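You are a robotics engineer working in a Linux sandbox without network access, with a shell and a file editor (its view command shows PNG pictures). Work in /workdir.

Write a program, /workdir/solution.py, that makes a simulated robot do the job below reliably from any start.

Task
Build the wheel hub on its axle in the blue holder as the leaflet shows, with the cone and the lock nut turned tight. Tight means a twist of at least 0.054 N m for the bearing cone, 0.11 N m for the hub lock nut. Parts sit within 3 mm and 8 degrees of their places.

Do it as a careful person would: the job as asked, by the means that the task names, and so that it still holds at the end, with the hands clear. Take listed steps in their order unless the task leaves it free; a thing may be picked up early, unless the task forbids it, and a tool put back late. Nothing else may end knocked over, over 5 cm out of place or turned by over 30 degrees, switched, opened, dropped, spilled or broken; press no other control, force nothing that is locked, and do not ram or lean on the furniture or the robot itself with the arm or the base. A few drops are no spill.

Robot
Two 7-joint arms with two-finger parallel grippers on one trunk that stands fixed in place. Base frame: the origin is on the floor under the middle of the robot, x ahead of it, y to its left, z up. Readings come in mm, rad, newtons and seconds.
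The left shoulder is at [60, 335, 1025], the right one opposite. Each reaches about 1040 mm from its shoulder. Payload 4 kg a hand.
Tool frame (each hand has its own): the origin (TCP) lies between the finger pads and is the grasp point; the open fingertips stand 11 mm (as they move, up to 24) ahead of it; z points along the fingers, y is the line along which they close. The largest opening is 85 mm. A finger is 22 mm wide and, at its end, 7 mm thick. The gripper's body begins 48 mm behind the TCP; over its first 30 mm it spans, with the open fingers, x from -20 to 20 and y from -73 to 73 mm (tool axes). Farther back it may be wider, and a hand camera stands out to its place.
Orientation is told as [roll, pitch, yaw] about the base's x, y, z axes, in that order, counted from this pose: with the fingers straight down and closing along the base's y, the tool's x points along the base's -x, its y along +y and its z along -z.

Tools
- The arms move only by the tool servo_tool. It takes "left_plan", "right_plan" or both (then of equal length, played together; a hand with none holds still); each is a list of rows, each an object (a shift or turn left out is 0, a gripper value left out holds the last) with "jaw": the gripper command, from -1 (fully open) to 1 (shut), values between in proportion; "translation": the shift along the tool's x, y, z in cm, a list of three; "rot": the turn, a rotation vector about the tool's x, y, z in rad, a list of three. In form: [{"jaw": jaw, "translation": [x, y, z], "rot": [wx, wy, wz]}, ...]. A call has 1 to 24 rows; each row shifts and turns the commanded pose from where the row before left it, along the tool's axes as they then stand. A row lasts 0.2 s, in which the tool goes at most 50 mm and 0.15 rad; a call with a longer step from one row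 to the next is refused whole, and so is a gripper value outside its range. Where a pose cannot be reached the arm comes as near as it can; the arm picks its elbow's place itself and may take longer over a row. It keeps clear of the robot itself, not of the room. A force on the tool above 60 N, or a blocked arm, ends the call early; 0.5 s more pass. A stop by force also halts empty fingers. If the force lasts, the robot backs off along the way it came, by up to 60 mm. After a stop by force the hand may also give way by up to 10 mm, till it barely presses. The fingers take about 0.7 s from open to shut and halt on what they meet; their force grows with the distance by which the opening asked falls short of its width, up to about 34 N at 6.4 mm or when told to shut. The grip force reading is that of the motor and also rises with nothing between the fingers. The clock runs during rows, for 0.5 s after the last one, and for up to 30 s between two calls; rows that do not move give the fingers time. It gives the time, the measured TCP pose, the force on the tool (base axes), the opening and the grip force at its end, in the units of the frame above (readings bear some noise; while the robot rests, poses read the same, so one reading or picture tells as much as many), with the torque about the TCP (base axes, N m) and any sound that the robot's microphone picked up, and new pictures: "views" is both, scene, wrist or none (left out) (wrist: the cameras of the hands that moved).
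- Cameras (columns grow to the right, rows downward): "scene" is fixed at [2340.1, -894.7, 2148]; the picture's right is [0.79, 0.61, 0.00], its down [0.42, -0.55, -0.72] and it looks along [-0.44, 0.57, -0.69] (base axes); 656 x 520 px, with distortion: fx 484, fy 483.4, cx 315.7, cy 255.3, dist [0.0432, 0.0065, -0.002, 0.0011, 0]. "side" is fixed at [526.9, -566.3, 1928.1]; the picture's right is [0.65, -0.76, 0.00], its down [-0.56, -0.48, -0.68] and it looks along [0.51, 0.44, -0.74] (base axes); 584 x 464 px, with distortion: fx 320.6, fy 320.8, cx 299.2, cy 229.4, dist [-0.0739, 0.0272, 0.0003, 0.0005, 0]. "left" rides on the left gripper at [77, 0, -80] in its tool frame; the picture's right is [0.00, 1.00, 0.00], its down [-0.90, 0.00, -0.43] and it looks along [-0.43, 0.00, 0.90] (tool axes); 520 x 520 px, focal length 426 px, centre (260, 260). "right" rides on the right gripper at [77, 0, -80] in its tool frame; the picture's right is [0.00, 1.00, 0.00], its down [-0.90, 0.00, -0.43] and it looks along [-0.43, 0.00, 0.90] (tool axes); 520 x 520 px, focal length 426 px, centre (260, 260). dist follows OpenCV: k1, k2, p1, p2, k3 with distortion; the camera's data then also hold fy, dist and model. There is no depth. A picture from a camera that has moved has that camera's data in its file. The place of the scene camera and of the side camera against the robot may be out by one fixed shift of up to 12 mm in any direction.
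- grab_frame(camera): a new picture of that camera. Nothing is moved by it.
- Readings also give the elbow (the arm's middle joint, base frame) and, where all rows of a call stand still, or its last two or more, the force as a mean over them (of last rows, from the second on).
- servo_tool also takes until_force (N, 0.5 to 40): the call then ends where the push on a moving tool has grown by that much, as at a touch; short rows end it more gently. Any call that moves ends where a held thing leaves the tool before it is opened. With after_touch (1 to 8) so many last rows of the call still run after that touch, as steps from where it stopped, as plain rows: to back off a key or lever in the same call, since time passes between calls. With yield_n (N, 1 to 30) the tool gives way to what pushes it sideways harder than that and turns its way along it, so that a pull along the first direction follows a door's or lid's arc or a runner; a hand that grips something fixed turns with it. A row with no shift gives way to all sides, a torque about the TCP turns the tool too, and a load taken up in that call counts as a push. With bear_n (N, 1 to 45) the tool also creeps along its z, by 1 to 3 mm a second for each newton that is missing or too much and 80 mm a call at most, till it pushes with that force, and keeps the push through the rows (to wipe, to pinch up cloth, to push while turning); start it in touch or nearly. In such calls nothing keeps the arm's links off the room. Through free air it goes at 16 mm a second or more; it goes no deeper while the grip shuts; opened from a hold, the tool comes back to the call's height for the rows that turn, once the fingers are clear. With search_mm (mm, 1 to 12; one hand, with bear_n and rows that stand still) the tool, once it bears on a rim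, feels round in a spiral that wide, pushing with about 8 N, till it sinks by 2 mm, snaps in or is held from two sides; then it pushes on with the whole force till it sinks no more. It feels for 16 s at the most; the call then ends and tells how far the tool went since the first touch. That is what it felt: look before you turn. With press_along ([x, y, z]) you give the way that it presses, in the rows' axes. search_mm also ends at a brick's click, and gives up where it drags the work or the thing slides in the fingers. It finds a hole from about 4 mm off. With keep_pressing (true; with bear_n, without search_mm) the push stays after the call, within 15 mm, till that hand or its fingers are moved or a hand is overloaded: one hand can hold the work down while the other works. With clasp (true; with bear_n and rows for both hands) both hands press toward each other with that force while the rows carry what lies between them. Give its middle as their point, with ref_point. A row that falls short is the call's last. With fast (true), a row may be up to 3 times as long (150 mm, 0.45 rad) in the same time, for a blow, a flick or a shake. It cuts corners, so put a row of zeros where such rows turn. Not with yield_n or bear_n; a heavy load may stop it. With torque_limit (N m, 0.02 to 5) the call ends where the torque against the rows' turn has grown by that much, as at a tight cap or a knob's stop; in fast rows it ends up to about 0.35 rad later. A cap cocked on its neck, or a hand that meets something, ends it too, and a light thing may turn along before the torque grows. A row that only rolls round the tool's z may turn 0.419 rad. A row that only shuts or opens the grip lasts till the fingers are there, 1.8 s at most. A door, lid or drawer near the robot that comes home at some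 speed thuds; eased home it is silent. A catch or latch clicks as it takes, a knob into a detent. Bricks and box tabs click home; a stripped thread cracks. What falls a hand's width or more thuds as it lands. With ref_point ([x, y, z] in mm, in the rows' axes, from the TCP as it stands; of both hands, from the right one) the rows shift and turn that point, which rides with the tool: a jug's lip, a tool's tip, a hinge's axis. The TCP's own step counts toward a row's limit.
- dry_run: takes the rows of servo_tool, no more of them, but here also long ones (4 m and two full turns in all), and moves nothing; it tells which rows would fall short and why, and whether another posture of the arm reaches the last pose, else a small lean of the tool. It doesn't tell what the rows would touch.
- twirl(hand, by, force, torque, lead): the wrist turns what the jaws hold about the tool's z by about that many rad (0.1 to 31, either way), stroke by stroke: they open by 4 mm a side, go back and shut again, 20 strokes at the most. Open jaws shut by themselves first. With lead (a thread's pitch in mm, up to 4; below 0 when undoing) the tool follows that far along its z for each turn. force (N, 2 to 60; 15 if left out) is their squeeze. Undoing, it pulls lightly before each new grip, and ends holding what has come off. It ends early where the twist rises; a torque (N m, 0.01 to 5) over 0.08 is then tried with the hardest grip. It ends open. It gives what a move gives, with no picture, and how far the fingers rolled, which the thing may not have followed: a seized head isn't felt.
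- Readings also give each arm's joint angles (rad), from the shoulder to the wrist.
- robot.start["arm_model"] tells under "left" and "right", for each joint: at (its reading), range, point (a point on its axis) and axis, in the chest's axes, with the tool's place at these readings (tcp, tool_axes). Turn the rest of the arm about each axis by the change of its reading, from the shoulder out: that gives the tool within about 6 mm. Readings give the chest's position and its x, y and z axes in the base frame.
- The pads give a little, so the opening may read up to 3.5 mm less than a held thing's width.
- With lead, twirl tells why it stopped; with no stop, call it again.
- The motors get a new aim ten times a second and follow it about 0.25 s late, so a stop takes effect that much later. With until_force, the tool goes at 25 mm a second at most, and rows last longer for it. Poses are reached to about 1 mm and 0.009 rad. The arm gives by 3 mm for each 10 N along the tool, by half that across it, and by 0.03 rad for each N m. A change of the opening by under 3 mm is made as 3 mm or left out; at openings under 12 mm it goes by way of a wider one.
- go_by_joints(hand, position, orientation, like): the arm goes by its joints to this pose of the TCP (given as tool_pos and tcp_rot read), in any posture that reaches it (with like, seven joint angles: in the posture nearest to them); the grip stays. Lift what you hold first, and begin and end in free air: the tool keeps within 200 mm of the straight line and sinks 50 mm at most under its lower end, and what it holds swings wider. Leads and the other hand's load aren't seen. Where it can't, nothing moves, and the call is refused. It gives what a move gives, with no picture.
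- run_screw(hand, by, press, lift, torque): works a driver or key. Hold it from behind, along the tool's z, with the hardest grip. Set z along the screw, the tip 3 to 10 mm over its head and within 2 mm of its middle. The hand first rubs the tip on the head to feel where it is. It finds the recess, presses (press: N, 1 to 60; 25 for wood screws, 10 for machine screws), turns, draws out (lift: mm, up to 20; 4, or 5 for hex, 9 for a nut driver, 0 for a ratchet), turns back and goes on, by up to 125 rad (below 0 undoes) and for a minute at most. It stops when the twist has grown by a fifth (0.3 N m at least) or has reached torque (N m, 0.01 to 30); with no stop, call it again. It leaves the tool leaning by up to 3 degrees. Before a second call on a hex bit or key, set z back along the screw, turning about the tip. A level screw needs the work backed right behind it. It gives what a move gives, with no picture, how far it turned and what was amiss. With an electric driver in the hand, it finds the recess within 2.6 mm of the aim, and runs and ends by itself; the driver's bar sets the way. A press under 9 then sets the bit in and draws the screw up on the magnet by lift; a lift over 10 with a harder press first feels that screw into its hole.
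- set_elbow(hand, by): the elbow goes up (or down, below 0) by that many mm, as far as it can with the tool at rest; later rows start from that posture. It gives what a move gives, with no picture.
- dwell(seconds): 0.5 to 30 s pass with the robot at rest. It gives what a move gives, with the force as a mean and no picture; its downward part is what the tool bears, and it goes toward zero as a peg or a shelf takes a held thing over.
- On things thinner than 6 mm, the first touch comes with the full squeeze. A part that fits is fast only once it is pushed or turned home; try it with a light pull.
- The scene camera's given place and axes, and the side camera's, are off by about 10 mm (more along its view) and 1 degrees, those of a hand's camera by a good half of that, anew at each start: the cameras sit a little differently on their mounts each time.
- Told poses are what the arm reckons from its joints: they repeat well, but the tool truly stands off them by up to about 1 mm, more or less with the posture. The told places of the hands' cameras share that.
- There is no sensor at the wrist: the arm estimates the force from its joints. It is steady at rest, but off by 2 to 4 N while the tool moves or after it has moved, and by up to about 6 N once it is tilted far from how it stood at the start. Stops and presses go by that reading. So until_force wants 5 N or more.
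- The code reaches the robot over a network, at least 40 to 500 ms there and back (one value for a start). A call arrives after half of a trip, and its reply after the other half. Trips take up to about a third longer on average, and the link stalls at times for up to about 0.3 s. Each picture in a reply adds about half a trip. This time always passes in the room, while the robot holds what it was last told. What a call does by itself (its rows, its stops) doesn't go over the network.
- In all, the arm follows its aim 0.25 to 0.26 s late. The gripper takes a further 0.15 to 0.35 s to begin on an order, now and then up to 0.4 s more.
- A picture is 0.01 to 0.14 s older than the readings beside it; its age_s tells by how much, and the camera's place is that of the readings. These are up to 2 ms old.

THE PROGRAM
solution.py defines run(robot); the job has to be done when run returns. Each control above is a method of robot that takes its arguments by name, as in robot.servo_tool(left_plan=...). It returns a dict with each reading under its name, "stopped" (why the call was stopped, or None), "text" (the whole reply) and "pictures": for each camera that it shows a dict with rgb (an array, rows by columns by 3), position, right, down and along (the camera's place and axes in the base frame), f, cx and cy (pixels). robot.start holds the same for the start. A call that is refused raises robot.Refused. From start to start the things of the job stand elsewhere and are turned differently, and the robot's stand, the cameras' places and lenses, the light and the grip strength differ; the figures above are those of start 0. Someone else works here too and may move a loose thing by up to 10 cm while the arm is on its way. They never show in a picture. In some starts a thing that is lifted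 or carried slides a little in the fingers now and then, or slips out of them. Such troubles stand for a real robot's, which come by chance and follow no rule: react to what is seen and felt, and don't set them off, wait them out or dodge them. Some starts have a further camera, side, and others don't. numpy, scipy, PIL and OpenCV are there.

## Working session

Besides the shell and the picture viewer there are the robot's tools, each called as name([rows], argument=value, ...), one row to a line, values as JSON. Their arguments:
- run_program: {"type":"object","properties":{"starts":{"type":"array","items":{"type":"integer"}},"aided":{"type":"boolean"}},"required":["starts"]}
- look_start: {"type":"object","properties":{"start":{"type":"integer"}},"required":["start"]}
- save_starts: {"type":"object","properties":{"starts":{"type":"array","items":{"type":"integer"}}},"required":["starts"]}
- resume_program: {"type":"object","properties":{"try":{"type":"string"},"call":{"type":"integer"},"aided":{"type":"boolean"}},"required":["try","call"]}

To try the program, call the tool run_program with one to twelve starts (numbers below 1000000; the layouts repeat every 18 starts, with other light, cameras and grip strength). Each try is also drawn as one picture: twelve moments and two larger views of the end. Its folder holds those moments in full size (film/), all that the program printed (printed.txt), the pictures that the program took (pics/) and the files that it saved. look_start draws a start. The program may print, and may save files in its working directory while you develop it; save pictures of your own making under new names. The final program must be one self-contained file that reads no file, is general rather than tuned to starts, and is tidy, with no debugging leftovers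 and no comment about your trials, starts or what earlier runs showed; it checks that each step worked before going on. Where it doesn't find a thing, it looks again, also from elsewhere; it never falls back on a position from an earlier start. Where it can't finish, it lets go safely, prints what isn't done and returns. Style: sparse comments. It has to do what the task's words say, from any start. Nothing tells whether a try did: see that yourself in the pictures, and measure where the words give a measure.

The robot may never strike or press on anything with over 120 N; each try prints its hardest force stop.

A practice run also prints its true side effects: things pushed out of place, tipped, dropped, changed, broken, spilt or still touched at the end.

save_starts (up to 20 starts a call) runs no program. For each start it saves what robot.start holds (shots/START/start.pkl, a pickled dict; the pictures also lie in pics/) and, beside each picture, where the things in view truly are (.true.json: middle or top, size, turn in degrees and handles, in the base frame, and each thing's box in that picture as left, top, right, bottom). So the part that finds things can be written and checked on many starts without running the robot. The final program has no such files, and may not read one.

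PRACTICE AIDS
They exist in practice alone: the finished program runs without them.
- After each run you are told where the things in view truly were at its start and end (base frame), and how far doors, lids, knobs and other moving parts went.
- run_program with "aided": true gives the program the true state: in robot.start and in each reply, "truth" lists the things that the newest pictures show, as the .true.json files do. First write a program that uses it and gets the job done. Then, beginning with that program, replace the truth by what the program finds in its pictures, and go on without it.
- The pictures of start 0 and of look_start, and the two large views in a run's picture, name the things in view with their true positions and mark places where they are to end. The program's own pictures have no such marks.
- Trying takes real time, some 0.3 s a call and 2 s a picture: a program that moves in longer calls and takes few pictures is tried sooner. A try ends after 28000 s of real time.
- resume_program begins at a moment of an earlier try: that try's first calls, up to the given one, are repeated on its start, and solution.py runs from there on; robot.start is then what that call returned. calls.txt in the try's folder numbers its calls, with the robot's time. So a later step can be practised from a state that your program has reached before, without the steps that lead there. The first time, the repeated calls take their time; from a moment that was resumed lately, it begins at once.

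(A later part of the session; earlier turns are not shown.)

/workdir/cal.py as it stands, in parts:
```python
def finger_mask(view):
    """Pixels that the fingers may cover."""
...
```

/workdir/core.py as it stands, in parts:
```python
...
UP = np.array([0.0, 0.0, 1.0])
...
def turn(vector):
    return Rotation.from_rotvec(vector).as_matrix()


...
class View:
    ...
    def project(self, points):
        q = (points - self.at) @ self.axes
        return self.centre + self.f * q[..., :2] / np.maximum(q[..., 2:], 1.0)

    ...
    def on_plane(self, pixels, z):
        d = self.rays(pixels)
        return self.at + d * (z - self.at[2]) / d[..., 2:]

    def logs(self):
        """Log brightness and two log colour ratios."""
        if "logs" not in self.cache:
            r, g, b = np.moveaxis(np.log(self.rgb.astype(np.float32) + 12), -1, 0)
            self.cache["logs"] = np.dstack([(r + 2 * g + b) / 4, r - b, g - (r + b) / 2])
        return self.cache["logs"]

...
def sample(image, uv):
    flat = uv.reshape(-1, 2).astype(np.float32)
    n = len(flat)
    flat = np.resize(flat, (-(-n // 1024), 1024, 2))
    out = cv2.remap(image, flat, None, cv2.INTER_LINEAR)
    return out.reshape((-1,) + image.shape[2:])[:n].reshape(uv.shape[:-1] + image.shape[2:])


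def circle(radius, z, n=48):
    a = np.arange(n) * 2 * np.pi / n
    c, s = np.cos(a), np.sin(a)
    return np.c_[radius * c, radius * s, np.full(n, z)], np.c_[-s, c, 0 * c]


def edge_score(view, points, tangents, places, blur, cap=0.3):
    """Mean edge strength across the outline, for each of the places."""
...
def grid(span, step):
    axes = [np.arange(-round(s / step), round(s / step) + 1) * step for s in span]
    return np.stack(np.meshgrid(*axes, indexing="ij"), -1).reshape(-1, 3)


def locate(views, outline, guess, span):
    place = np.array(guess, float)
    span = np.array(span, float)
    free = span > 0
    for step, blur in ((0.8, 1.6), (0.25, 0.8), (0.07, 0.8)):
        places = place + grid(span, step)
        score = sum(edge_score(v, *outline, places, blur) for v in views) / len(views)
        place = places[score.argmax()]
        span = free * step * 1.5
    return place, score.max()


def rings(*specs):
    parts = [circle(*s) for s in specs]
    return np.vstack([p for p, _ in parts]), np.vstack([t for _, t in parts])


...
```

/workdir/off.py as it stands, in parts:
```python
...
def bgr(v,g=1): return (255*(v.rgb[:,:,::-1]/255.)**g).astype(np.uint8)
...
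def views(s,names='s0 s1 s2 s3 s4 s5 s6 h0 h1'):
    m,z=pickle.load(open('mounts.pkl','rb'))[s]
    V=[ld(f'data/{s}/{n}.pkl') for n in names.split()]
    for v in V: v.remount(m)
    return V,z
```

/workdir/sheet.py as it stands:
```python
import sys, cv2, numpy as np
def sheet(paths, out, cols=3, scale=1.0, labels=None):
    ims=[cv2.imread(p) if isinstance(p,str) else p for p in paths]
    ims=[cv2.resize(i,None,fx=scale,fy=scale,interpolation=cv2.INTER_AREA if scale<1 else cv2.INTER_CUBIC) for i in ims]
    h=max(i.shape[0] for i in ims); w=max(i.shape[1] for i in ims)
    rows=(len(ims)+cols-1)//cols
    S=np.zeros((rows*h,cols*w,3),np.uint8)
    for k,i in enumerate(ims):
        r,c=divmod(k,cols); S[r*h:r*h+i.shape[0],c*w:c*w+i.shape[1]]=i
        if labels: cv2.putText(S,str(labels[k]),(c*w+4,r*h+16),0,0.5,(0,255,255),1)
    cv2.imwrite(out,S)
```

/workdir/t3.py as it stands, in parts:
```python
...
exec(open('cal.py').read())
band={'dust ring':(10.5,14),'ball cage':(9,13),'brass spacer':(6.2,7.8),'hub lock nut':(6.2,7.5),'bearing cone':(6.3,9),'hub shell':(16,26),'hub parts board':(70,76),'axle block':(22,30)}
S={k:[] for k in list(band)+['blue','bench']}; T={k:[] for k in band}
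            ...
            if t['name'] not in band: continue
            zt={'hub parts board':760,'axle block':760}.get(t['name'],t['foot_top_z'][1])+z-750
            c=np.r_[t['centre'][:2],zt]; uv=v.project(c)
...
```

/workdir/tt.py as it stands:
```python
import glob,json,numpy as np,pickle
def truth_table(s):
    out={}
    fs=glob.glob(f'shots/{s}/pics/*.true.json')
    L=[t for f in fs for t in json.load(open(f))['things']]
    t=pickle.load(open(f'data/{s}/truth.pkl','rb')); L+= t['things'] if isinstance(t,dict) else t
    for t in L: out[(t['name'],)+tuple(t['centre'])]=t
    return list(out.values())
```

View /workdir/v/a.png

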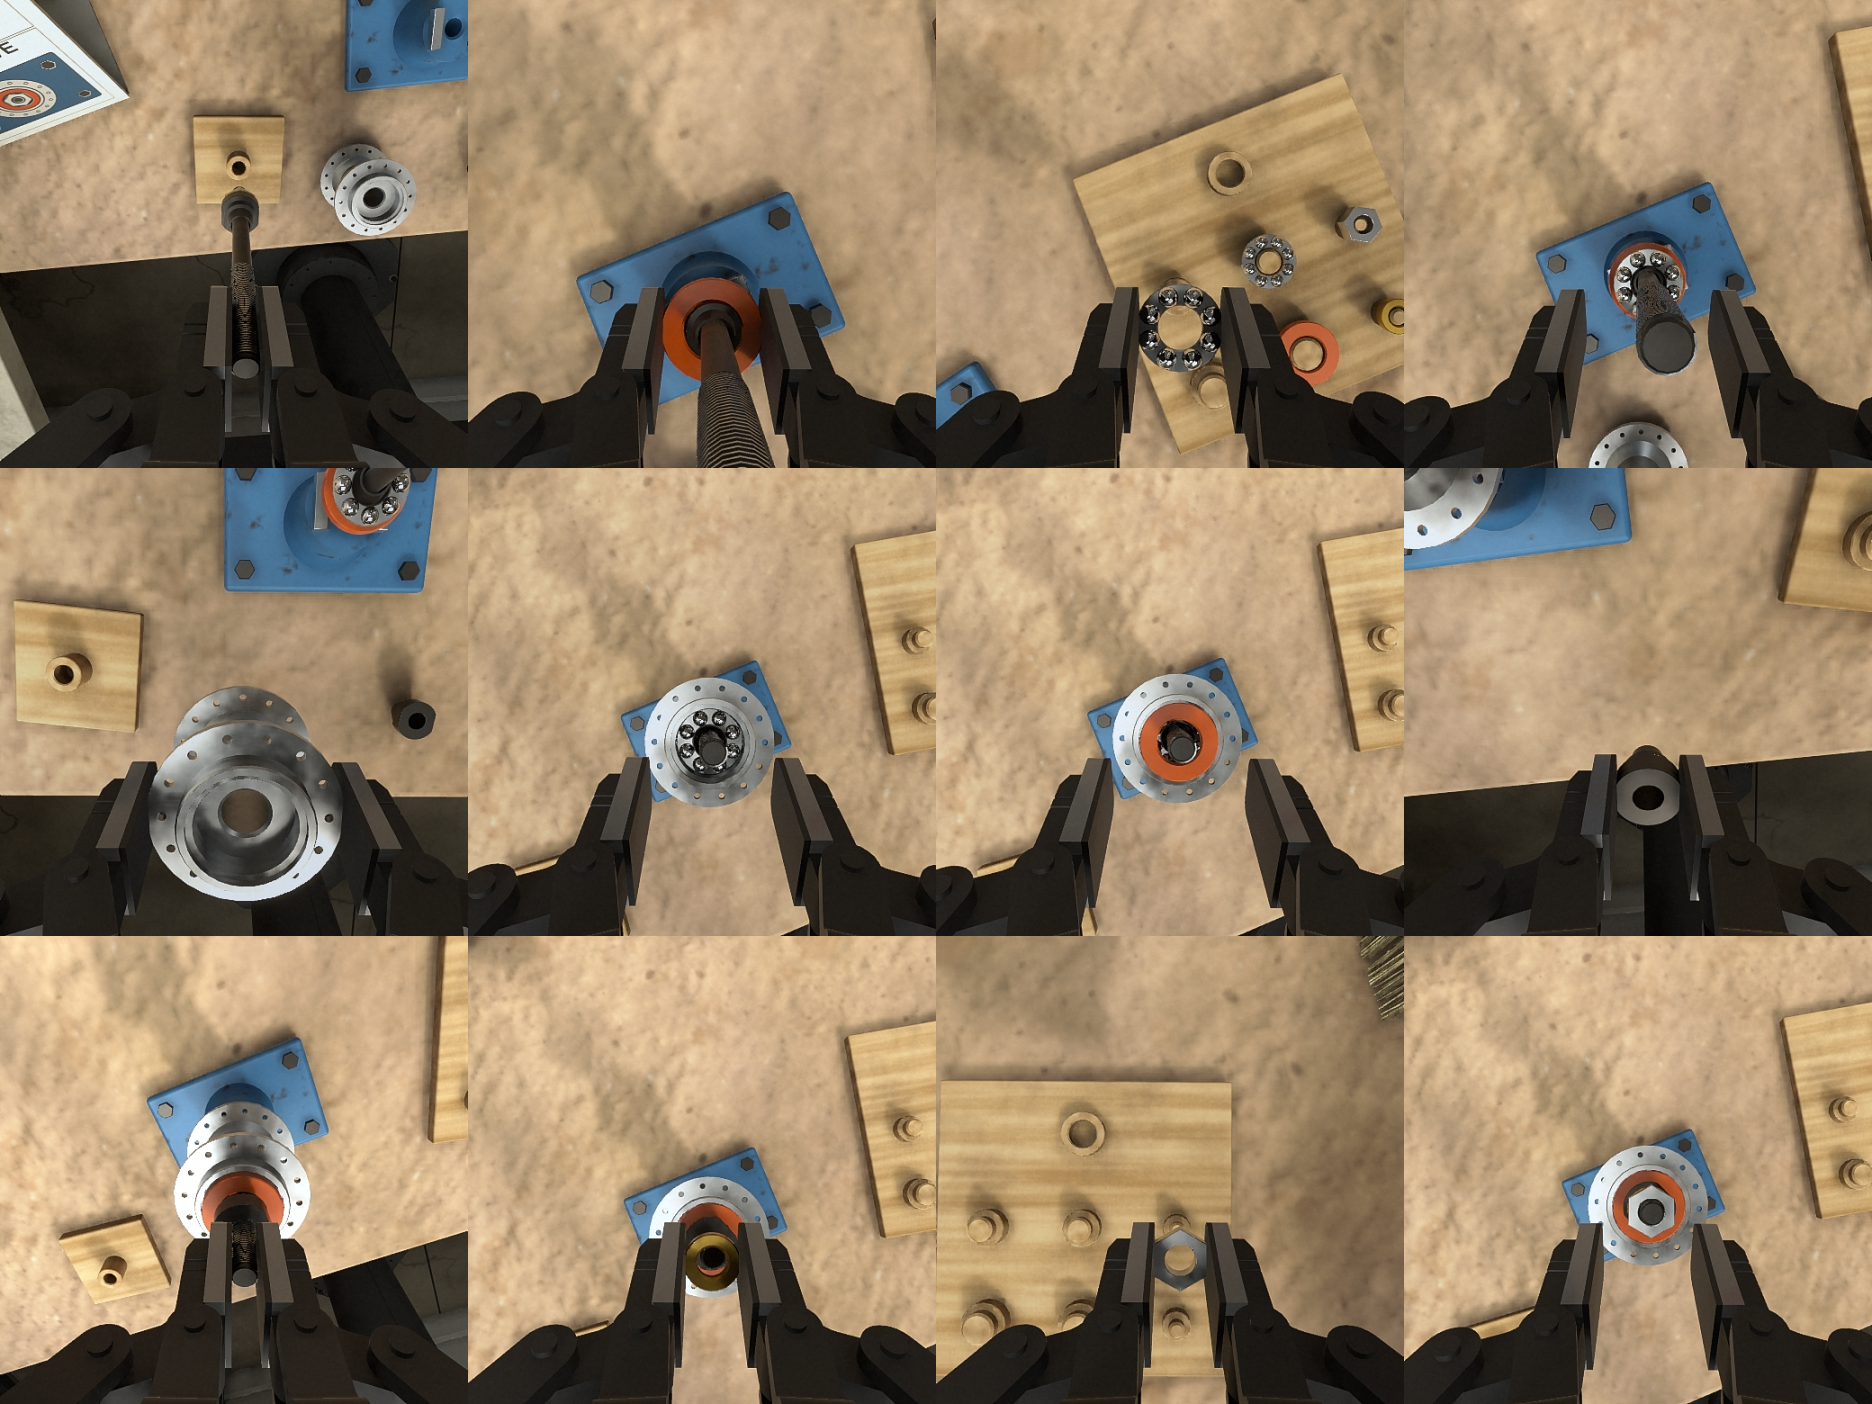

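```bash
cd /workdir && cat > t4.py <<'E'
from off import *
from tt import *
exec(open('cal.py').read())
# scan (r,z) edge score for each part type over multi-view data
import matplotlib; matplotlib.use('Agg'); import matplotlib.pyplot as plt
E
python3 -c "import matplotlib" ; cat > t4.py <<'E'
from off import *
from tt import *
exec(open('cal.py').read())
from scipy.ndimage import maximum_filter
cfg={'dust ring':(rings((16,5),(8.5,5)),20,8),'ball cage':(rings((14,4)),17,10),'brass spacer':(rings((9,5),(5,5)),12,8),'hub lock nut':(rings((5,8)),12,10),'bearing cone':(rings((4.8,22)),13,26),'hub shell':(rings((18.5,66),(16.5,66),(28,57)),32,70)}
for name,(ol,R,Z) in cfg.items():
    rs=np.arange(2,R,0.25); zs=np.arange(-3 if Z<30 else 40,Z+3,0.5); acc=np.zeros((len(rs),len(zs))); n=0; dz=[]
    for s in range(18):
        V,z=views(s)
        for t in truth_table(s):
            if t['name']!=name: continue
            c=np.r_[t['centre'][:2],t['foot_top_z'][0]+z-750]
            W=[]
            for v in V[1:]:
                uv=v.project(c+circle(R,ol[0][0,2])[0])
                if uv.min()>3 and uv.max()<516 and not sample(finger_mask(v),uv).any(): W.append(v)
            if len(W)<3: continue
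            p,sc=locate(W,ol,c,[3,3,0]); p2,_=locate(W,ol,p,[1,1,3]); dz.append(p2[2]-c[2])
            if n<8:
              for i,r in enumerate(rs): acc[i]+=np.mean([edge_score(v,*circle(r,0),p+zs[:,None]*UP,0.8) for v in W],0)
              n+=1
    acc/=n; pk=np.argwhere((acc==maximum_filter(acc,(5,9)))&(acc>0.15))
    print(name,n,'dz',np.mean(dz).round(2),np.std(dz).round(2),[(rs[i],zs[j],round(acc[i,j],2)) for i,j in pk])
E
python3 t4.py 2>&1 | sed 's/np.float64//g'
```

```text
dust ring 8 dz -0.8 0.9 [((7.75), (6.0), (0.78)), ((16.5), (4.0), (0.68))]
ball cage 8 dz -0.48 0.35 [((5.5), (5.5), (0.56)), ((7.0), (3.5), (0.54)), ((14.25), (4.0), (0.58))]
brass spacer 3 dz 0.63 0.25 [((3.75), (6.0), (0.59)), ((5.5), (8.5), (0.52)), ((6.5), (8.0), (0.53)), ((9.75), (2.5), (0.64))]
hub lock nut 3 dz -0.39 0.36 [((2.5), (6.5), (0.59)), ((4.75), (8.0), (0.62)), ((9.0), (7.5), (0.58)), ((10.25), (-2.0), (0.32))]
bearing cone 8 dz -0.06 0.32 [((3.75), (7.5), (0.27)), ((4.5), (22.0), (0.8)), ((5.0), (-1.5), (0.3)), ((10.5), (21.5), (0.59))]
hub shell 8 dz 0.18 1.2 [((2.0), (72.5), (0.17)), ((7.0), (54.0), (0.79)), ((10.5), (64.0), (0.31)), ((11.75), (68.5), (0.3)), ((14.5), (63.0), (0.36)), ((15.25), (53.0), (0.33)), ((16.0), (59.0), (0.36)), ((16.0), (67.0), (0.28)), ((16.75), (51.0), (0.33)), ((17.5), (54.0), (0.32)), ((18.0), (63.0), (0.36)), ((19.5), (59.0), (0.32)), ((21.25), (72.5), (0.29)), ((22.75), (69.5), (0.29)), ((23.5), (40.5), (0.2)), ((28.0), (57.5), (0.6))]Traceback (most recent call last):
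  File "<string>", line 1, in <module>
    import matplotlib
ModuleNotFoundError: No module named 'matplotlib'
```

```bash
cd /workdir && cat > see.py <<'E'


def hexagon(across, z):
    normals = [np.array([np.cos(a), np.sin(a), 0]) for a in np.arange(6) * np.pi / 3]
    return lines(*[(n * across / 2 + s * np.cross(UP, n) * across * 0.23 + z * UP for s in (-1, 1)) for n in normals])


def box(length, width, z, x=0.0):
    corners = [np.array([x + a * length / 2, b * width / 2, z]) for a, b in ((1, 1), (-1, 1), (-1, -1), (1, -1))]
    return lines(*zip(corners, corners[1:] + corners[:1]))


def lines(*ends, n=8):
    ends = [np.array(list(pair), float) for pair in ends]
    points = [a + (b - a) * t for a, b in ends for t in (np.arange(n) + 0.5) / n]
    return np.array(points), np.repeat([(b - a) / np.linalg.norm(b - a) for a, b in ends], n, axis=0)


def joined(*outlines):
    return tuple(np.vstack(a) for a in zip(*outlines))


def turned(outline, angle):
    return tuple(a @ turn([0, 0, angle]).T for a in outline)


def best_turn(views, outline, place, angles):
    scores = [sum(edge_score(v, *turned(outline, a), place[None], 1.0)[0] for v in views) for a in angles]
    return angles[int(np.argmax(scores))]


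def ramp(x, low, high):
    return np.clip((x - low) / (high - low), 0, 1)


def tint(view, colour):
    """How well each pixel has the named colour, judged against that of the bench."""
    if colour not in view.cache:
        light, warm, green = np.moveaxis(cv2.GaussianBlur(view.logs(), (0, 0), 0.7) - view.bench_colour, -1, 0)
        steel = ramp(warm, -0.08, -0.2) * ramp(warm, -0.8, -0.6)
        view.cache.update(
            steel=steel, paper=steel * ramp(light, -0.6, -0.4), black=ramp(light, -0.4, -1.0) * ramp(warm, 0.3, 0.1),
            blue=ramp(warm, -0.6, -0.8), orange=ramp(warm, 0.18, 0.32) * ramp(green, 0.02, -0.03),
            brass=ramp(warm, 0.2, 0.4) * ramp(green, 0.08, 0.15), clear=np.float32(1 - finger_mask(view)))
    return view.cache[colour]


def share(view, colour, places, points):
    return sample(tint(view, colour), view.project(places[:, None] + points)).mean(1)


class Part:
    """A round part. Heights count from its foot; `face` is the coloured ring that shows from above."""

    def __init__(self, name, colour, radius, hole, height, face, outline):
        self.name, self.colour, self.radius, self.hole, self.height = name, colour, radius, hole, height
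        self.face, self.outline = face, outline
        self.inside = rings(*[(hole + (radius - hole) * t, face, 12) for t in (0.35, 0.7)])[0]
        self.around = circle(radius * 1.15 + 2.5, face, 16)[0]

    def shade(self, view, places):
        return share(view, self.colour, places, self.inside) - share(view, self.colour, places, self.around)


RING = Part("dust ring", "orange", 16, 8.5, 5, 5, rings((16, 5), (8.5, 5)))
CAGE = Part("ball cage", "steel", 14, 7, 7, 4, rings((14, 4), (7, 4)))
SHELL = Part("hub shell", "steel", 28, 6.5, 66, 57, rings((28, 57), (28, 57), (6.6, 56), (18.5, 66)))
CONE = Part("bearing cone", "steel", 10.5, 4.8, 22, 22, rings((10.4, 22), (4.7, 22)))
SPACER = Part("brass spacer", "brass", 9, 5, 5, 5, rings((9, 5), (5, 5)))
NUT = Part("lock nut", "steel", 9, 5, 8, 8, rings((8.9, 8), (4.8, 8)))


def find(views, part, middle, span, floors, most=4):
    """Likely places of the part's foot around `middle`, as (score, place), the best first."""
    step = part.radius / 3.5
    flat = grid([span, span, 0], step) + [middle[0], middle[1], 0]
    places = np.vstack([flat + z * UP for z in floors])
    total = seen = 0
    for v in views:
        clear = share(v, "clear", places, part.inside[::3]) > 0.7
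        shade = np.zeros(len(places))
        if clear.any():
            shade[clear] = part.shade(v, places[clear])
        total, seen = total + shade, seen + clear
    rough = total / (seen + 0.3)
    found = []
    for _ in range(most):
        if rough.max() < 0.2:
            break
        place = places[rough.argmax()]
        rough[np.linalg.norm((places - place)[:, :2], axis=1) < part.radius * 1.5] = 0
        seeing = [v for v in views if share(v, "clear", place[None], part.inside[::3])[0] > 0.7]
        place, edges = locate(seeing, part.outline, place, [step, step, 8 if len(seeing) > 1 else 0])
        shade = np.mean([part.shade(v, place[None])[0] for v in seeing])
        found.append((edges * shade, place, edges, shade, len(seeing)))
    return sorted(found, key=lambda f: -f[0])


def bench_colour(views):
    pixels = np.vstack([v.logs()[::4, ::4].reshape(-1, 3) for v in views])
    return np.median(pixels[pixels[:, 1] > 0.15], axis=0)
E
python3 - <<'E'
s=open('/workdir/core.py').read()
s=s.replace("""    for step, blur in ((0.8, 1.6), (0.25, 0.8), (0.07, 0.8)):
        places""","""    for step, blur in ((1.2, 1.8), (0.5, 1.0), (0.15, 0.8)):
        places""")
open('/workdir/core.py','w').write(s)
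E
cat > t5.py <<'E'
from off import *
from tt import *
import time,sys
exec(open('cal.py').read()); exec(open('see.py').read())
for s in range(18):
    V,z=views(s,'s4 s5 s6'); bc=bench_colour(V); T=truth_table(s)
    for v in V: v.bench_colour=bc
    mid=V[1].on_plane([260,260],z); t=time.time(); out=[]
    for part in (RING,CAGE,SHELL,CONE,SPACER,NUT):
        F=find(V,part,mid,380,[z+9] if part is not SHELL else [z],5); o=''
        for sc,p,e,sh,n in F:
            near=min(T,key=lambda t:np.linalg.norm(t['centre'][:2]-p[:2])+100*('b' == t['name'].split()[-1][0])); d=np.linalg.norm(near['centre'][:2]-p[:2])
            good=near['name'].endswith(part.name) and d<4
            o+=f" {'+' if good else near['name'].split()[-1][:4] if d<20 else '?'}{sc:.2f}" + (f"({p[2]-z+750-near['foot_top_z'][0]:.0f},n{n})" if good else '')
        out.append(part.name.split()[-1]+':'+o)
    print(s,f'{time.time()-t:.1f}s',' | '.join(out))
E
python3 t5.py
```

```text
0 2.1s ring: +0.68(-3,n2) +0.65(-3,n2) | cage: +0.59(-0,n2) +0.58(-0,n2) ?0.10 ?0.03 ?0.01 | shell: +0.43(0,n2) ?0.05 ?0.04 ?0.03 ?0.03 | cone: +0.67(-0,n2) nut0.49 ?0.08 ?0.04 ?0.02 | spacer: +0.63(-1,n2) | nut: +0.71(-1,n2) cone0.58 ?0.10 ?0.02 ?0.02
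1 1.9s ring: +0.72(-1,n2) +0.72(-1,n2) ?0.11 ?0.09 ?0.06 | cage: +0.50(-2,n2) +0.47(-2,n2) ?0.07 ?0.06 ?0.02 | shell: +0.38(-1,n2) ?0.05 ?0.05 ?0.04 ?0.03 | cone: +0.67(-1,n2) nut0.40 axle0.16 ?0.07 ?0.05 | spacer: +0.60(-0,n2) | nut: cone0.60 +0.56(-0,n2) ?0.08 ?0.05 ?0.03
2 1.9s ring: +0.68(-1,n2) +0.65(-3,n2) ?0.17 | cage: +0.54(-3,n2) +0.53(-1,n2) ?0.06 ?0.06 ?0.03 | shell: +0.43(0,n2) ?0.05 ?0.05 ?0.04 ?0.02 | cone: +0.66(0,n2) nut0.45 ?0.11 ?0.04 ?0.03 | spacer: +0.37(-14,n2) | nut: +0.65(-2,n2) cone0.59 ?0.04 ?0.04 ?-0.00
3 1.9s ring: +0.72(-2,n2) +0.69(-4,n2) ?0.10 | cage: +0.52(-1,n2) +0.49(-2,n2) ?0.09 ?0.04 ?0.02 | shell: +0.38(1,n2) ?0.05 ?0.04 ?0.04 ?0.03 | cone: +0.72(0,n3) nut0.40 ?0.05 ?0.04 ?0.03 | spacer: +0.70(-9,n1) | nut: +0.72(-9,n1) cone0.64 ?0.04 ?0.04 ?0.01
4 1.6s ring: +0.72(0,n2) +0.70(-1,n2) | cage: +0.61(-1,n2) +0.60(-2,n2) axle0.18 cone0.17 ?0.04 | shell: +0.49(0,n1) ?0.05 ?0.04 ?0.03 ?0.01 | cone: +0.70(-1,n2) nut0.51 axle0.30 ?0.12 ?0.03 | spacer: +0.64(-9,n1) | nut: +0.70(-1,n2) cone0.60 axle0.17 ?0.03 ?0.02
5 1.7s ring: +0.70(-2,n2) +0.68(-3,n2) ?0.12 | cage: +0.61(-2,n2) +0.58(-2,n2) cone0.18 ?0.10 ?0.03 | shell: +0.42(0,n1) ?0.06 ?0.05 ?0.04 ?0.03 | cone: +0.57(1,n2) nut0.54 ?0.10 ?0.04 ?0.03 | spacer: +0.61(-3,n2) | nut: +0.72(-1,n2) cone0.45 ?0.03 ?0.02 ?-0.07
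6 2.0s ring: +0.70(-3,n2) +0.68(-3,n2) | cage: +0.51(-1,n2) +0.49(-1,n2) cone0.18 ?0.03 ?0.03 | shell: +0.54(0,n2) ?0.06 ?0.05 ?0.04 ?-0.00 | cone: +0.72(0,n2) nut0.46 axle0.33 ?0.04 ?0.01 | spacer: +0.64(-4,n2) | nut: +0.69(-1,n2) cone0.59 axle0.25 ?0.03 ?0.02
7 2.0s ring: +0.63(-0,n2) +0.60(-1,n2) ?0.10 ?0.09 leaf0.08 | cage: +0.52(-1,n2) +0.50(-2,n2) ?0.09 ?0.06 leaf0.03 | shell: +0.39(-0,n2) ?0.06 ?0.05 ?0.04 ?0.04 | cone: +0.50(0,n3) nut0.32 cage0.13 ?0.09 ?0.03 | spacer: +0.60(-9,n1) | nut: +0.57(-9,n1) cone0.54 ?0.09 ?0.00 ?-0.02
8 2.0s ring: +0.71(-4,n2) +0.71(-1,n2) ?0.13 | cage: +0.58(-0,n2) +0.55(-1,n2) ?0.17 ?0.06 ?0.04 | shell: +0.44(-0,n2) ?0.06 ?0.05 ?0.04 ?0.04 | cone: +0.70(0,n2) nut0.53 axle0.25 ?0.12 ?0.05 | spacer: +0.65(-3,n2) | nut: +0.72(-1,n2) cone0.62 axle0.12 ?0.05 ?-0.26
9 1.9s ring: +0.70(-4,n2) +0.70(-3,n2) ?0.14 | cage: +0.58(-1,n2) +0.57(-1,n2) ?0.05 ?0.05 ?0.02 | shell: +0.43(-0,n2) ?0.05 ?0.04 ?0.03 ?0.03 | cone: +0.69(-1,n2) nut0.54 ?0.04 ?0.03 ?0.02 | spacer: +0.64(0,n2) | nut: +0.74(-0,n2) cone0.61 ?0.09 ?0.01 ?-0.04
10 2.0s ring: +0.69(-1,n2) +0.66(-2,n2) ?0.12 | cage: +0.55(-0,n2) +0.52(-2,n2) ?0.05 ?0.03 ?0.03 | shell: +0.42(2,n2) ?0.05 ?0.05 ?0.04 ?0.04 | cone: +0.64(0,n2) nut0.52 ?0.08 ?0.03 ?0.01 | spacer: +0.56(-1,n2) | nut: +0.69(-1,n2) cone0.62 ?0.13 ?0.09 ?0.03
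11 2.1s ring: +0.70(-2,n2) +0.68(-2,n2) | cage: +0.59(-2,n2) +0.58(-2,n2) ?0.03 ?0.03 ?0.02 | shell: +0.36(-0,n2) ?0.05 ?0.04 ?0.04 ?0.04 | cone: +0.56(-1,n3) nut0.46 ?0.03 ?0.03 ?0.01 | spacer: +0.55(-1,n2) | nut: +0.60(-2,n2) cone0.57 axle0.15 ?0.05 ?0.01
12 2.3s ring: +0.70(-3,n2) +0.67(-4,n2) ?0.04 | cage: +0.59(-0,n2) +0.58(-1,n2) ?0.09 ?0.04 ?0.02 | shell: +0.41(0,n2) ?0.04 ?0.04 ?0.02 ?0.01 | cone: +0.71(0,n3) nut0.47 axle0.28 ?0.09 ?0.03 | spacer: +0.67(-9,n1) | nut: +0.75(-9,n1) cone0.60 ?0.24 axle0.21 ?0.01
13 2.4s ring: +0.68(-2,n2) +0.65(-0,n2) ?0.13 ?0.11 ?0.08 | cage: +0.50(-3,n2) +0.44(-3,n2) ?0.04 ?0.03 ?0.03 | shell: +0.45(0,n2) ?0.06 ?0.06 ?0.05 ?0.04 | cone: +0.59(-0,n3) nut0.39 ?0.07 ?0.03 ?0.03 | spacer: +0.59(1,n2) | nut: +0.60(-1,n2) cone0.59 ?0.03 ?-0.00 ?-0.01
14 2.1s ring: +0.68(-3,n2) +0.62(-3,n2) ?0.11 ?0.09 ?0.08 | cage: +0.54(-1,n2) +0.54(-1,n2) cone0.27 ?0.09 ?0.06 | shell: +0.40(0,n2) ?0.06 ?0.05 ?0.04 ?0.03 | cone: +0.58(-0,n3) nut0.48 axle0.25 ?0.17 ?0.10 | spacer: +0.67(-0,n2) | nut: +0.69(-1,n2) cone0.36 ?0.04 ?0.04 ?0.04
15 1.7s ring: +0.65(0,n2) +0.55(-2,n2) ?0.09 ?0.09 ?0.08 | cage: +0.57(-1,n2) +0.56(-1,n2) ?0.11 ?0.08 ?0.06 | shell: shel0.15 ?0.05 ?0.05 ?0.05 ?0.04 | cone: +0.53(1,n2) nut0.38 axle0.25 ?0.03 ?0.01 | spacer: +0.63(-9,n1) | nut: +0.62(-9,n1) cone0.57 ?0.08 ?0.01 ?-0.08
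16 2.0s ring: +0.68(-3,n2) +0.68(-3,n2) | cage: +0.61(-1,n2) +0.60(-1,n2) ?0.09 ?0.03 ?0.02 | shell: +0.49(0,n2) ?0.05 ?0.04 ?0.04 ?0.02 | cone: +0.65(-0,n2) nut0.51 ?0.06 ?0.05 ?0.01 | spacer: +0.65(-9,n1) | nut: +0.70(-1,n2) cone0.56 ?0.05 ?0.01 ?-0.04
17 2.2s ring: +0.71(-3,n2) +0.70(-2,n2) ?0.10 ?0.03 | cage: +0.60(-1,n2) +0.58(0,n2) ?0.09 ?0.04 ?0.00 | shell: +0.35(-0,n3) ?0.07 ?0.06 ?0.04 ?0.03 | cone: +0.70(-0,n2) nut0.47 axle0.23 ?0.09 ?0.03 | spacer: +0.71(-9,n1) | nut: +0.66(-0,n2) cone0.62 ?0.08 ?0.05 ?0.03
```

```bash
cd /workdir && python3 - <<'E'
s=open('see.py').read()
s=s.replace('''    def shade(self, view, places):
        return share(view, self.colour, places, self.inside) - share(view, self.colour, places, self.around)
''','''    def shade(self, view, places):
        shade = share(view, self.colour, places, self.inside) - share(view, self.colour, places, self.around)
        if self in (CONE, NUT):
            deep = share(view, "black", places, rings((0.5, self.face, 2), (2.5, self.face, 6))[0])
            shade *= 1 - 0.6 * np.abs(deep - (self is CONE))
        return shade


class Axle(Part):
    def __init__(self):
        super().__init__("axle", "black", 10.5, 0, 146, 146, rings((4.3, 146), (10.5, 37)))
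        heights = np.arange(55, 140, 12)
        self.inside = heights[:, None] * UP
        self.around = rings(*[(11, z, 4) for z in heights])[0]
''')
s=s.replace('''RING = Part''','''AXLE = Axle()
RING = Part''')
s+='''

def find_leaflet(views, middle):
    """Points on the tent-shaped leaflet, or none if it is not in view."""
    length, width, height = 420, 193, 265
    cells = grid([800, 800, 0], 10) + middle
    levels = np.arange(10, height, 25)
    layers = []
    for z in levels:
        paper = bare = 0
        for v in views:
            uv = v.project(cells + z * UP)
            clear = sample(tint(v, "clear"), uv)
            paper = np.maximum(paper, clear * sample(tint(v, "paper"), uv))
            bare = np.maximum(bare, clear * sample(tint(v, "bench"), uv))
        layers.append(np.float32(paper * (1 - bare) - 3 * bare).reshape(161, 161))
    faces = [np.array([[x, s * width / 2 * (1 - z / height), z] for s in (-1, 1)
                       for x in np.linspace(-length / 2, length / 2, 43)]) for z in levels]
    best, points = 40, np.zeros((0, 3))
    for yaw in np.arange(0, np.pi, 0.05):
        rotation, total = turn([0, 0, yaw]), 0
        for layer, face in zip(layers, faces):
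            kernel = np.zeros((49, 49), np.float32)
            np.add.at(kernel, tuple(np.round((face @ rotation.T)[:, :2] / 10).astype(int).T + 24), 1)
            total = total + cv2.filter2D(layer, -1, kernel, borderType=cv2.BORDER_CONSTANT)
        if total.max() > best:
            best, points = total.max(), np.vstack(faces) @ rotation.T + cells[total.argmax()]
            info = (best, cells[total.argmax()], np.degrees(yaw) - 180)
    return points, info if len(points) else None
'''
s=s.replace('''            brass=ramp''','''            bench=ramp(warm, -0.14, -0.08) * ramp(warm, 0.28, 0.2),
            brass=ramp''')
open('see.py','w').write(s)
E
cat > t6.py <<'E'
from off import *
from tt import *
import time,sys
exec(open('cal.py').read()); exec(open('see.py').read())
ims=[]
for s in range(18):
    V,z=views(s); bc=bench_colour(V[4:7]); T=truth_table(s)
    for v in V: v.bench_colour=bc
    mid=V[5].on_plane([260,260],z); t=time.time(); out=[]
    for part in (CONE,NUT,AXLE):
        F=find(V[4:7] if part is not AXLE else V[:7],part,mid,380,[z+9],3); o=''
        for sc,p,e,sh,n in F:
            near=min(T,key=lambda t:np.linalg.norm(t['centre'][:2]-p[:2])+100*('b' == t['name'].split()[-1][0])); d=np.linalg.norm(near['centre'][:2]-p[:2])
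            good=near['name'].endswith(part.name) and d<4
            o+=f" {'+' if good else near['name'].split()[-1][:4] if d<20 else '?'}{sc:.2f}" + (f"({p[2]-z+750-near['foot_top_z'][0]:.0f},n{n},e{e:.2f})" if good else '')
        out.append(part.name.split()[-1]+':'+o)
    t=time.time(); P,info=find_leaflet(V[:7],mid)
    print(s,' | '.join(out),f'{time.time()-t:.1f}s',info,[(t['centre'],t['yaw']) for t in T if t['name']=='leaflet'])
    im=bgr(V[4]).copy()
    for u in V[4].project(P).astype(int): cv2.circle(im,tuple(u.tolist()),2,(0,0,255),-1)
    ims.append(im)
sheet(ims,'v/a.png',cols=6,scale=0.55,labels=range(18))
E
python3 t6.py 2>&1 | sed 's/np.float..//g'
```

```text
0 cone: +0.58(-0,n2,e0.70) axle0.19 ?0.04 | nut: +0.69(-1,n2,e0.71) ?0.10 ?0.04 | axle: +0.18(-2,n4,e0.48) ?0.03 cone0.03 1.0s ((129.30212), array([699.93, 558.73, 749.14]), (-94.05633073037652)) []
1 cone: +0.67(-1,n2,e0.68) axle0.15 ?0.05 | nut: +0.55(-0,n2,e0.58) ?0.08 ?0.03 | axle: +0.26(-0,n3,e0.47) ?0.00 ?-0.00 1.0s ((122.37808), array([196.69, 880.75, 749.8 ]), (-53.94928507121888)) []
2 cone: +0.66(0,n2,e0.68) ?0.05 ?0.04 | nut: +0.65(-2,n2,e0.66) ?0.08 ?0.02 | axle: +0.25(-1,n5,e0.50) ?-0.00 1.0s ((62.138), array([575.12, 687.15, 749.58]), (-88.32675277906827)) []
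3 cone: +0.72(0,n3,e0.75) axle0.20 ?0.04 | nut: +0.71(-9,n1,e0.72) ?0.04 ?0.01 | axle: +0.31(-1,n5,e0.55) ?-0.00 cage-0.01 1.0s ((97.283356), array([702.91, 554.17, 749.57]), (-94.05633073037652)) [([688.0, 522.0, 883.0], -77.0)]
4 cone: +0.69(1,n3,e0.71) ?0.03 ?0.01 | nut: +0.67(-1,n2,e0.70) axle0.12 ?0.02 | axle: +0.27(-1,n5,e0.52) ?0.01 ?0.00 1.0s ((54.294212), array([767.66, 675.41, 749.33]), (-62.54365199818122)) []
5 cone: +0.54(1,n2,e0.67) ?0.03 ?0.01 | nut: +0.69(-1,n2,e0.72) ?0.02 ?-0.05 | axle: +0.21(-2,n6,e0.51) ?0.04 ?0.03 1.0s ((104.42361), array([716.72, 597.79, 749.46]), (-94.05633073037652)) []
6 cone: +0.72(0,n2,e0.73) axle0.32 ?0.01 | nut: +0.65(-1,n2,e0.71) ?0.02 ?0.02 | axle: +0.34(-1,n3,e0.53) ?0.01 ?-0.04 1.0s None []
7 cone: +0.50(0,n3,e0.64) ?0.03 ?0.02 | nut: +0.57(-9,n1,e0.58) ?0.07 ?0.00 | axle: +0.16(-1,n5,e0.48) ?0.03 1.0s ((291.5278), array([465.76, 764.68, 750.41]), (-137.02816536518827)) [([298.0, 761.0, 883.0], -46.0)]
8 cone: +0.69(0,n2,e0.75) axle0.21 ?0.05 | nut: +0.69(-1,n2,e0.73) ?0.06 ?-0.23 | axle: +0.26(-2,n5,e0.54) ?0.06 nut0.01 1.0s ((69.97587), array([548.86, 640.68, 749.34]), (-82.59717482776004)) []
9 cone: +0.59(-1,n2,e0.71) axle0.22 ?0.04 | nut: +0.71(-1,n2,e0.74) cone0.32 ?0.09 | axle: +0.26(-2,n6,e0.54) ?0.04 shel0.03 1.0s ((107.02064), array([915.14, 513.71, 749.63]), (-114.10985355995533)) []
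10 cone: +0.64(0,n2,e0.71) ?0.06 ?0.04 | nut: +0.69(-1,n2,e0.70) ?0.09 ?0.03 | axle: +0.12(-2,n4,e0.47) ?0.05 ?0.03 1.0s ((99.43848), array([711.98, 593.56, 749.1 ]), (-94.05633073037652)) [([680.0, 551.0, 883.0], -73.0)]
11 cone: +0.56(-1,n3,e0.67) axle0.22 ?0.03 | nut: +0.60(-2,n2,e0.61) ?0.05 ?0.01 | axle: +0.17(-1,n4,e0.40) ?0.03 ?0.02 0.9s ((67.07512), array([590.69, 626.2 , 749.48]), (-99.78590868168475)) []
12 cone: +0.71(0,n3,e0.73) axle0.25 ?0.03 | nut: +0.72(-9,n1,e0.75) ?0.24 ?0.01 | axle: +0.21(-0,n3,e0.48) ?0.06 ?0.01 0.9s ((193.97478), array([756.54, 502.59, 749.91]), (-94.05633073037652)) [([743.0, 461.0, 883.0], -87.0)]
13 cone: +0.56(-0,n3,e0.71) ?0.06 ?0.04 | nut: +0.60(-1,n2,e0.63) ?0.03 ?-0.01 | axle: +0.13(0,n4,e0.47) shel0.03 ?0.02 0.9s ((195.16693), array([448.01, 825.98, 749.21]), (-131.29858741388003)) [([283.0, 810.0, 883.0], -41.0)]
14 cone: +0.58(-0,n3,e0.75) axle0.25 ?0.02 | nut: +0.67(-1,n2,e0.71) ?0.04 ?0.04 | axle: +0.17(-0,n6,e0.51) 0.9s ((56.23197), array([101.04, 262.  , 749.65]), (-142.7577433164965)) []
15 cone: +0.53(1,n2,e0.67) axle0.24 ?0.01 | nut: +0.62(-9,n1,e0.62) ?0.08 ?0.02 | axle: +0.20(-1,n5,e0.48) 0.9s ((101.87559), array([115.74, 268.5 , 751.77]), (-137.02816536518827)) []
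16 cone: +0.61(-0,n2,e0.70) axle0.18 ?0.03 | nut: +0.67(-1,n2,e0.70) ?0.05 ?0.01 | axle: +0.25(-2,n5,e0.51) ?0.05 ?0.04 0.9s ((92.46874), array([955.26, 497.22, 749.35]), (-125.56900946257178)) []
17 cone: +0.70(-0,n2,e0.73) axle0.23 ?0.04 | nut: +0.66(-0,n2,e0.68) ?0.08 ?0.04 | axle: +0.23(-1,n6,e0.48) ?0.04 ?0.01 0.9s ((166.51685), array([767.23, 513.05, 750.66]), (-91.1915417547224)) []
```

View /workdir/v/a.png

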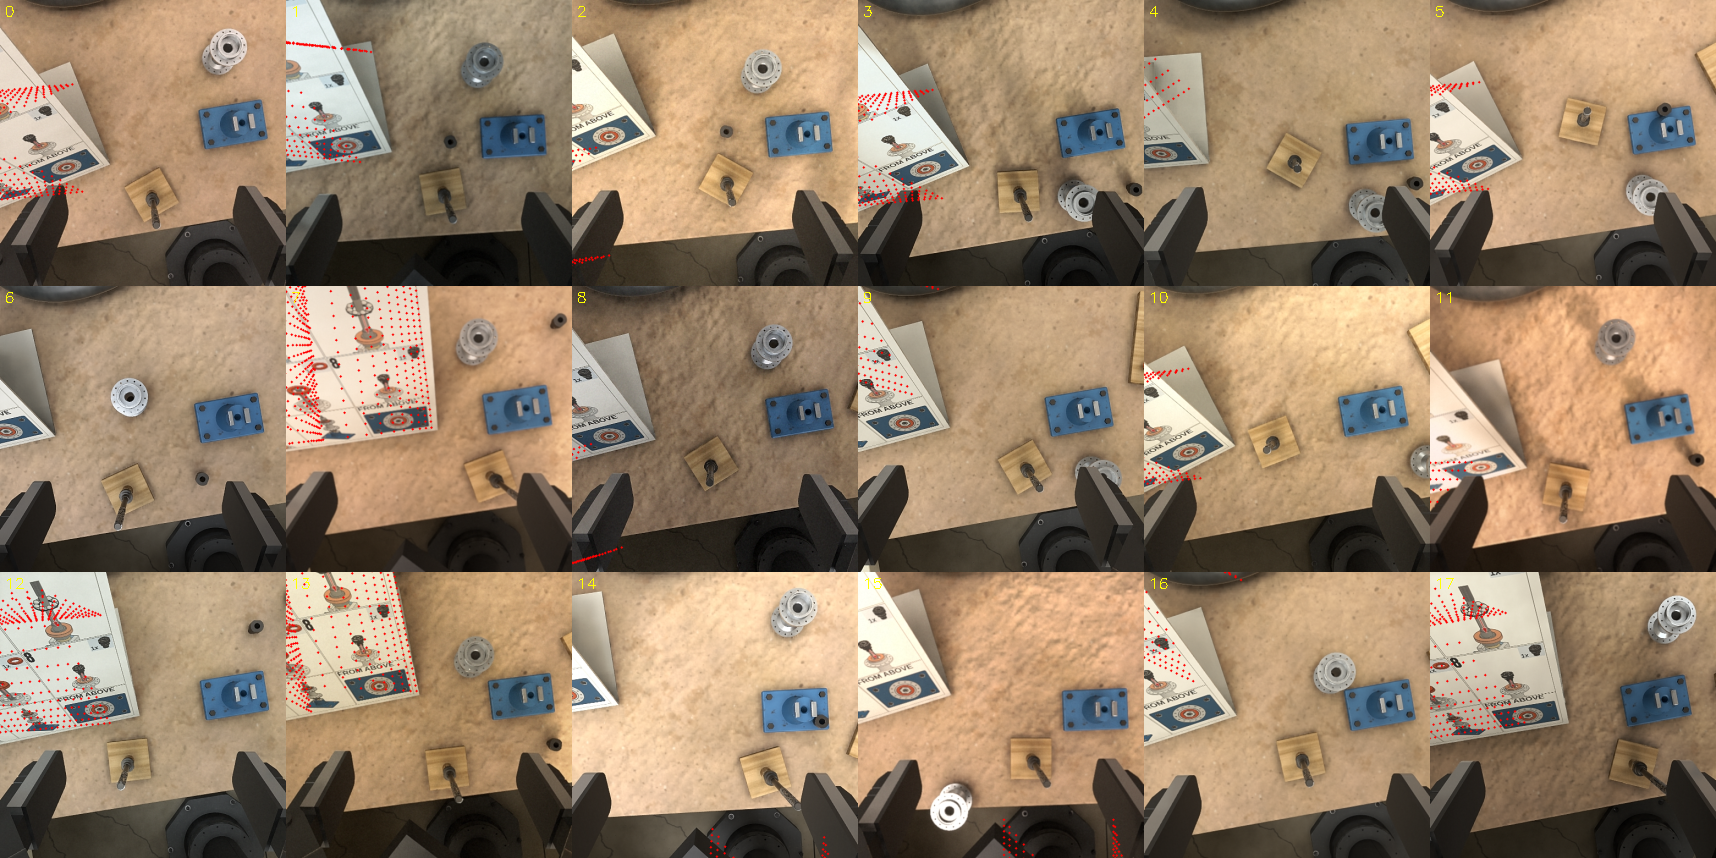

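```bash
cd /workdir && python3 - <<'E'
s=open('see.py').read()
s=s[:s.index('def find_leaflet')]
s+='''def find_leaflet(views, bench):
    """Points on the tent-shaped leaflet, fitted by its rim from one of the paper's corners."""
    corners = []
    for v in views:
        mask = cv2.morphologyEx(np.uint8(tint(v, "paper") * tint(v, "clear") > 0.5), cv2.MORPH_OPEN, np.ones((3, 3)))
        beside = cv2.blur(tint(v, "bench") * tint(v, "clear"), (25, 25), borderType=cv2.BORDER_CONSTANT)
        for contour in cv2.findContours(mask, cv2.RETR_EXTERNAL, cv2.CHAIN_APPROX_SIMPLE)[0]:
            if cv2.contourArea(contour) > 1500:
                pixels = cv2.approxPolyDP(cv2.convexHull(contour), 12, True)[:, 0]
                corners += [v.on_plane(p, bench) for p in pixels if beside[p[1], p[0]] > 0.55]

    def faces(along, up):
        return np.vstack([np.c_[along, 96.5 + side * 96.5 * (1 - up / 265), up] for side in (-1, 1)])

    along, up = np.arange(10, 420, 20.0), np.arange(10, 265, 25.0)
    inner, outer = (faces(np.r_[along, 0 * up + m, 0 * up + 420 - m], np.r_[0 * along + m, up, up]) for m in (5, -7))
    surface = faces(*grid([210, 130, 0], 10).T[:2] + [[210], [135]])
    best, points = 8, np.zeros((0, 3))
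    for yaw, mirror in itertools.product(np.arange(0, 2 * np.pi, 0.04) if corners else [], (-1, 1)):
        axes = turn([0, 0, yaw]) * [1, mirror, 1]
        score = 0
        for v in views:
            a, b = (v.project(np.array(corners)[:, None] + rim @ axes.T) for rim in (inner, outer))
            score += (sample(tint(v, "paper"), a) * sample(tint(v, "clear"), a) * sample(tint(v, "bench"), b)).sum(1)
        if score.max() > best:
            best, points = score.max(), surface @ axes.T + corners[score.argmax()]
            info = best, points.mean(0), np.degrees(yaw) % 180 - 180, len(corners)
    return points, info if len(points) else None
'''
open('see.py','w').write(s)
t=open('t6.py').read()
t=t.replace("for part in (CONE,NUT,AXLE):","for part in ():").replace("find_leaflet(V[:7],mid)","find_leaflet(V[:7],z)").replace("V[4].project(P)","V[4].project(P[::3])").replace(",2,(0,0,255)",",1,(0,0,255)")
open('t6.py','w').write(t)
E
python3 t6.py 2>&1 | sed 's/np.float..//g'
```

```text
0  0.4s ((56.770096), array([817.24, 441.12, 884.14]), (-168.54084409738354), 15) []
1  0.2s ((32.08968), array([343.01, 855.06, 884.8 ]), (-127.28788284796426), 3) []
2  0.4s ((31.069519), array([865.69,  13.18, 884.58]), (-34.55997236569243), 15) []
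3  0.3s ((51.72057), array([688.2 , 524.85, 884.57]), (-76.86759687645181), 8) [([688.0, 522.0, 883.0], -77.0)]
4  0.3s ((28.772049), array([868.73, 518.06, 884.33]), (-2.4743358383663008), 7) []
5  0.3s ((49.57541), array([679.4 , 560.26, 884.46]), (-72.28393451540522), 9) []
6  0.3s ((29.056364), array([515.49, 213.46, 884.54]), (-21.863648543892765), 9) []
7  0.2s ((50.132687), array([296.6 , 760.62, 885.41]), (-44.78196034912571), 5) [([298.0, 761.0, 883.0], -46.0)]
8  0.4s ((30.787468), array([860.1 , 450.81, 884.34]), (-175.41633763895342), 12) []
9  0.3s ((41.842022), array([879.36, 421.83, 884.63]), (-175.41633763895342), 8) []
10  0.3s ((47.31421), array([678.06, 555.94, 884.1 ]), (-72.28393451540522), 12) [([680.0, 551.0, 883.0], -73.0)]
11  0.4s ((51.728493), array([821.72, 430.86, 884.48]), (-175.41633763895342), 15) []
12  0.2s ((81.52855), array([859.75, 354.1 , 884.91]), (-177.7081688194767), 7) [([743.0, 461.0, 883.0], -87.0)]
13  0.3s ((46.916374), array([279.71, 812.86, 884.21]), (-40.19829798807913), 6) [([283.0, 810.0, 883.0], -41.0)]
14  0.2s ((25.176603), array([424.79, 762.71, 884.65]), (-79.15942805697512), 5) []
15  0.2s ((13.641491), array([322.51, 923.24, 886.77]), (-120.41238930639437), 2) []
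16  0.3s ((43.092175), array([656.73, 415.26, 884.35]), (-172.06984319708997), 12) []
17  0.4s ((75.36592), array([755.81, 441.17, 885.66]), (-90.61858395959158), 15) []
```

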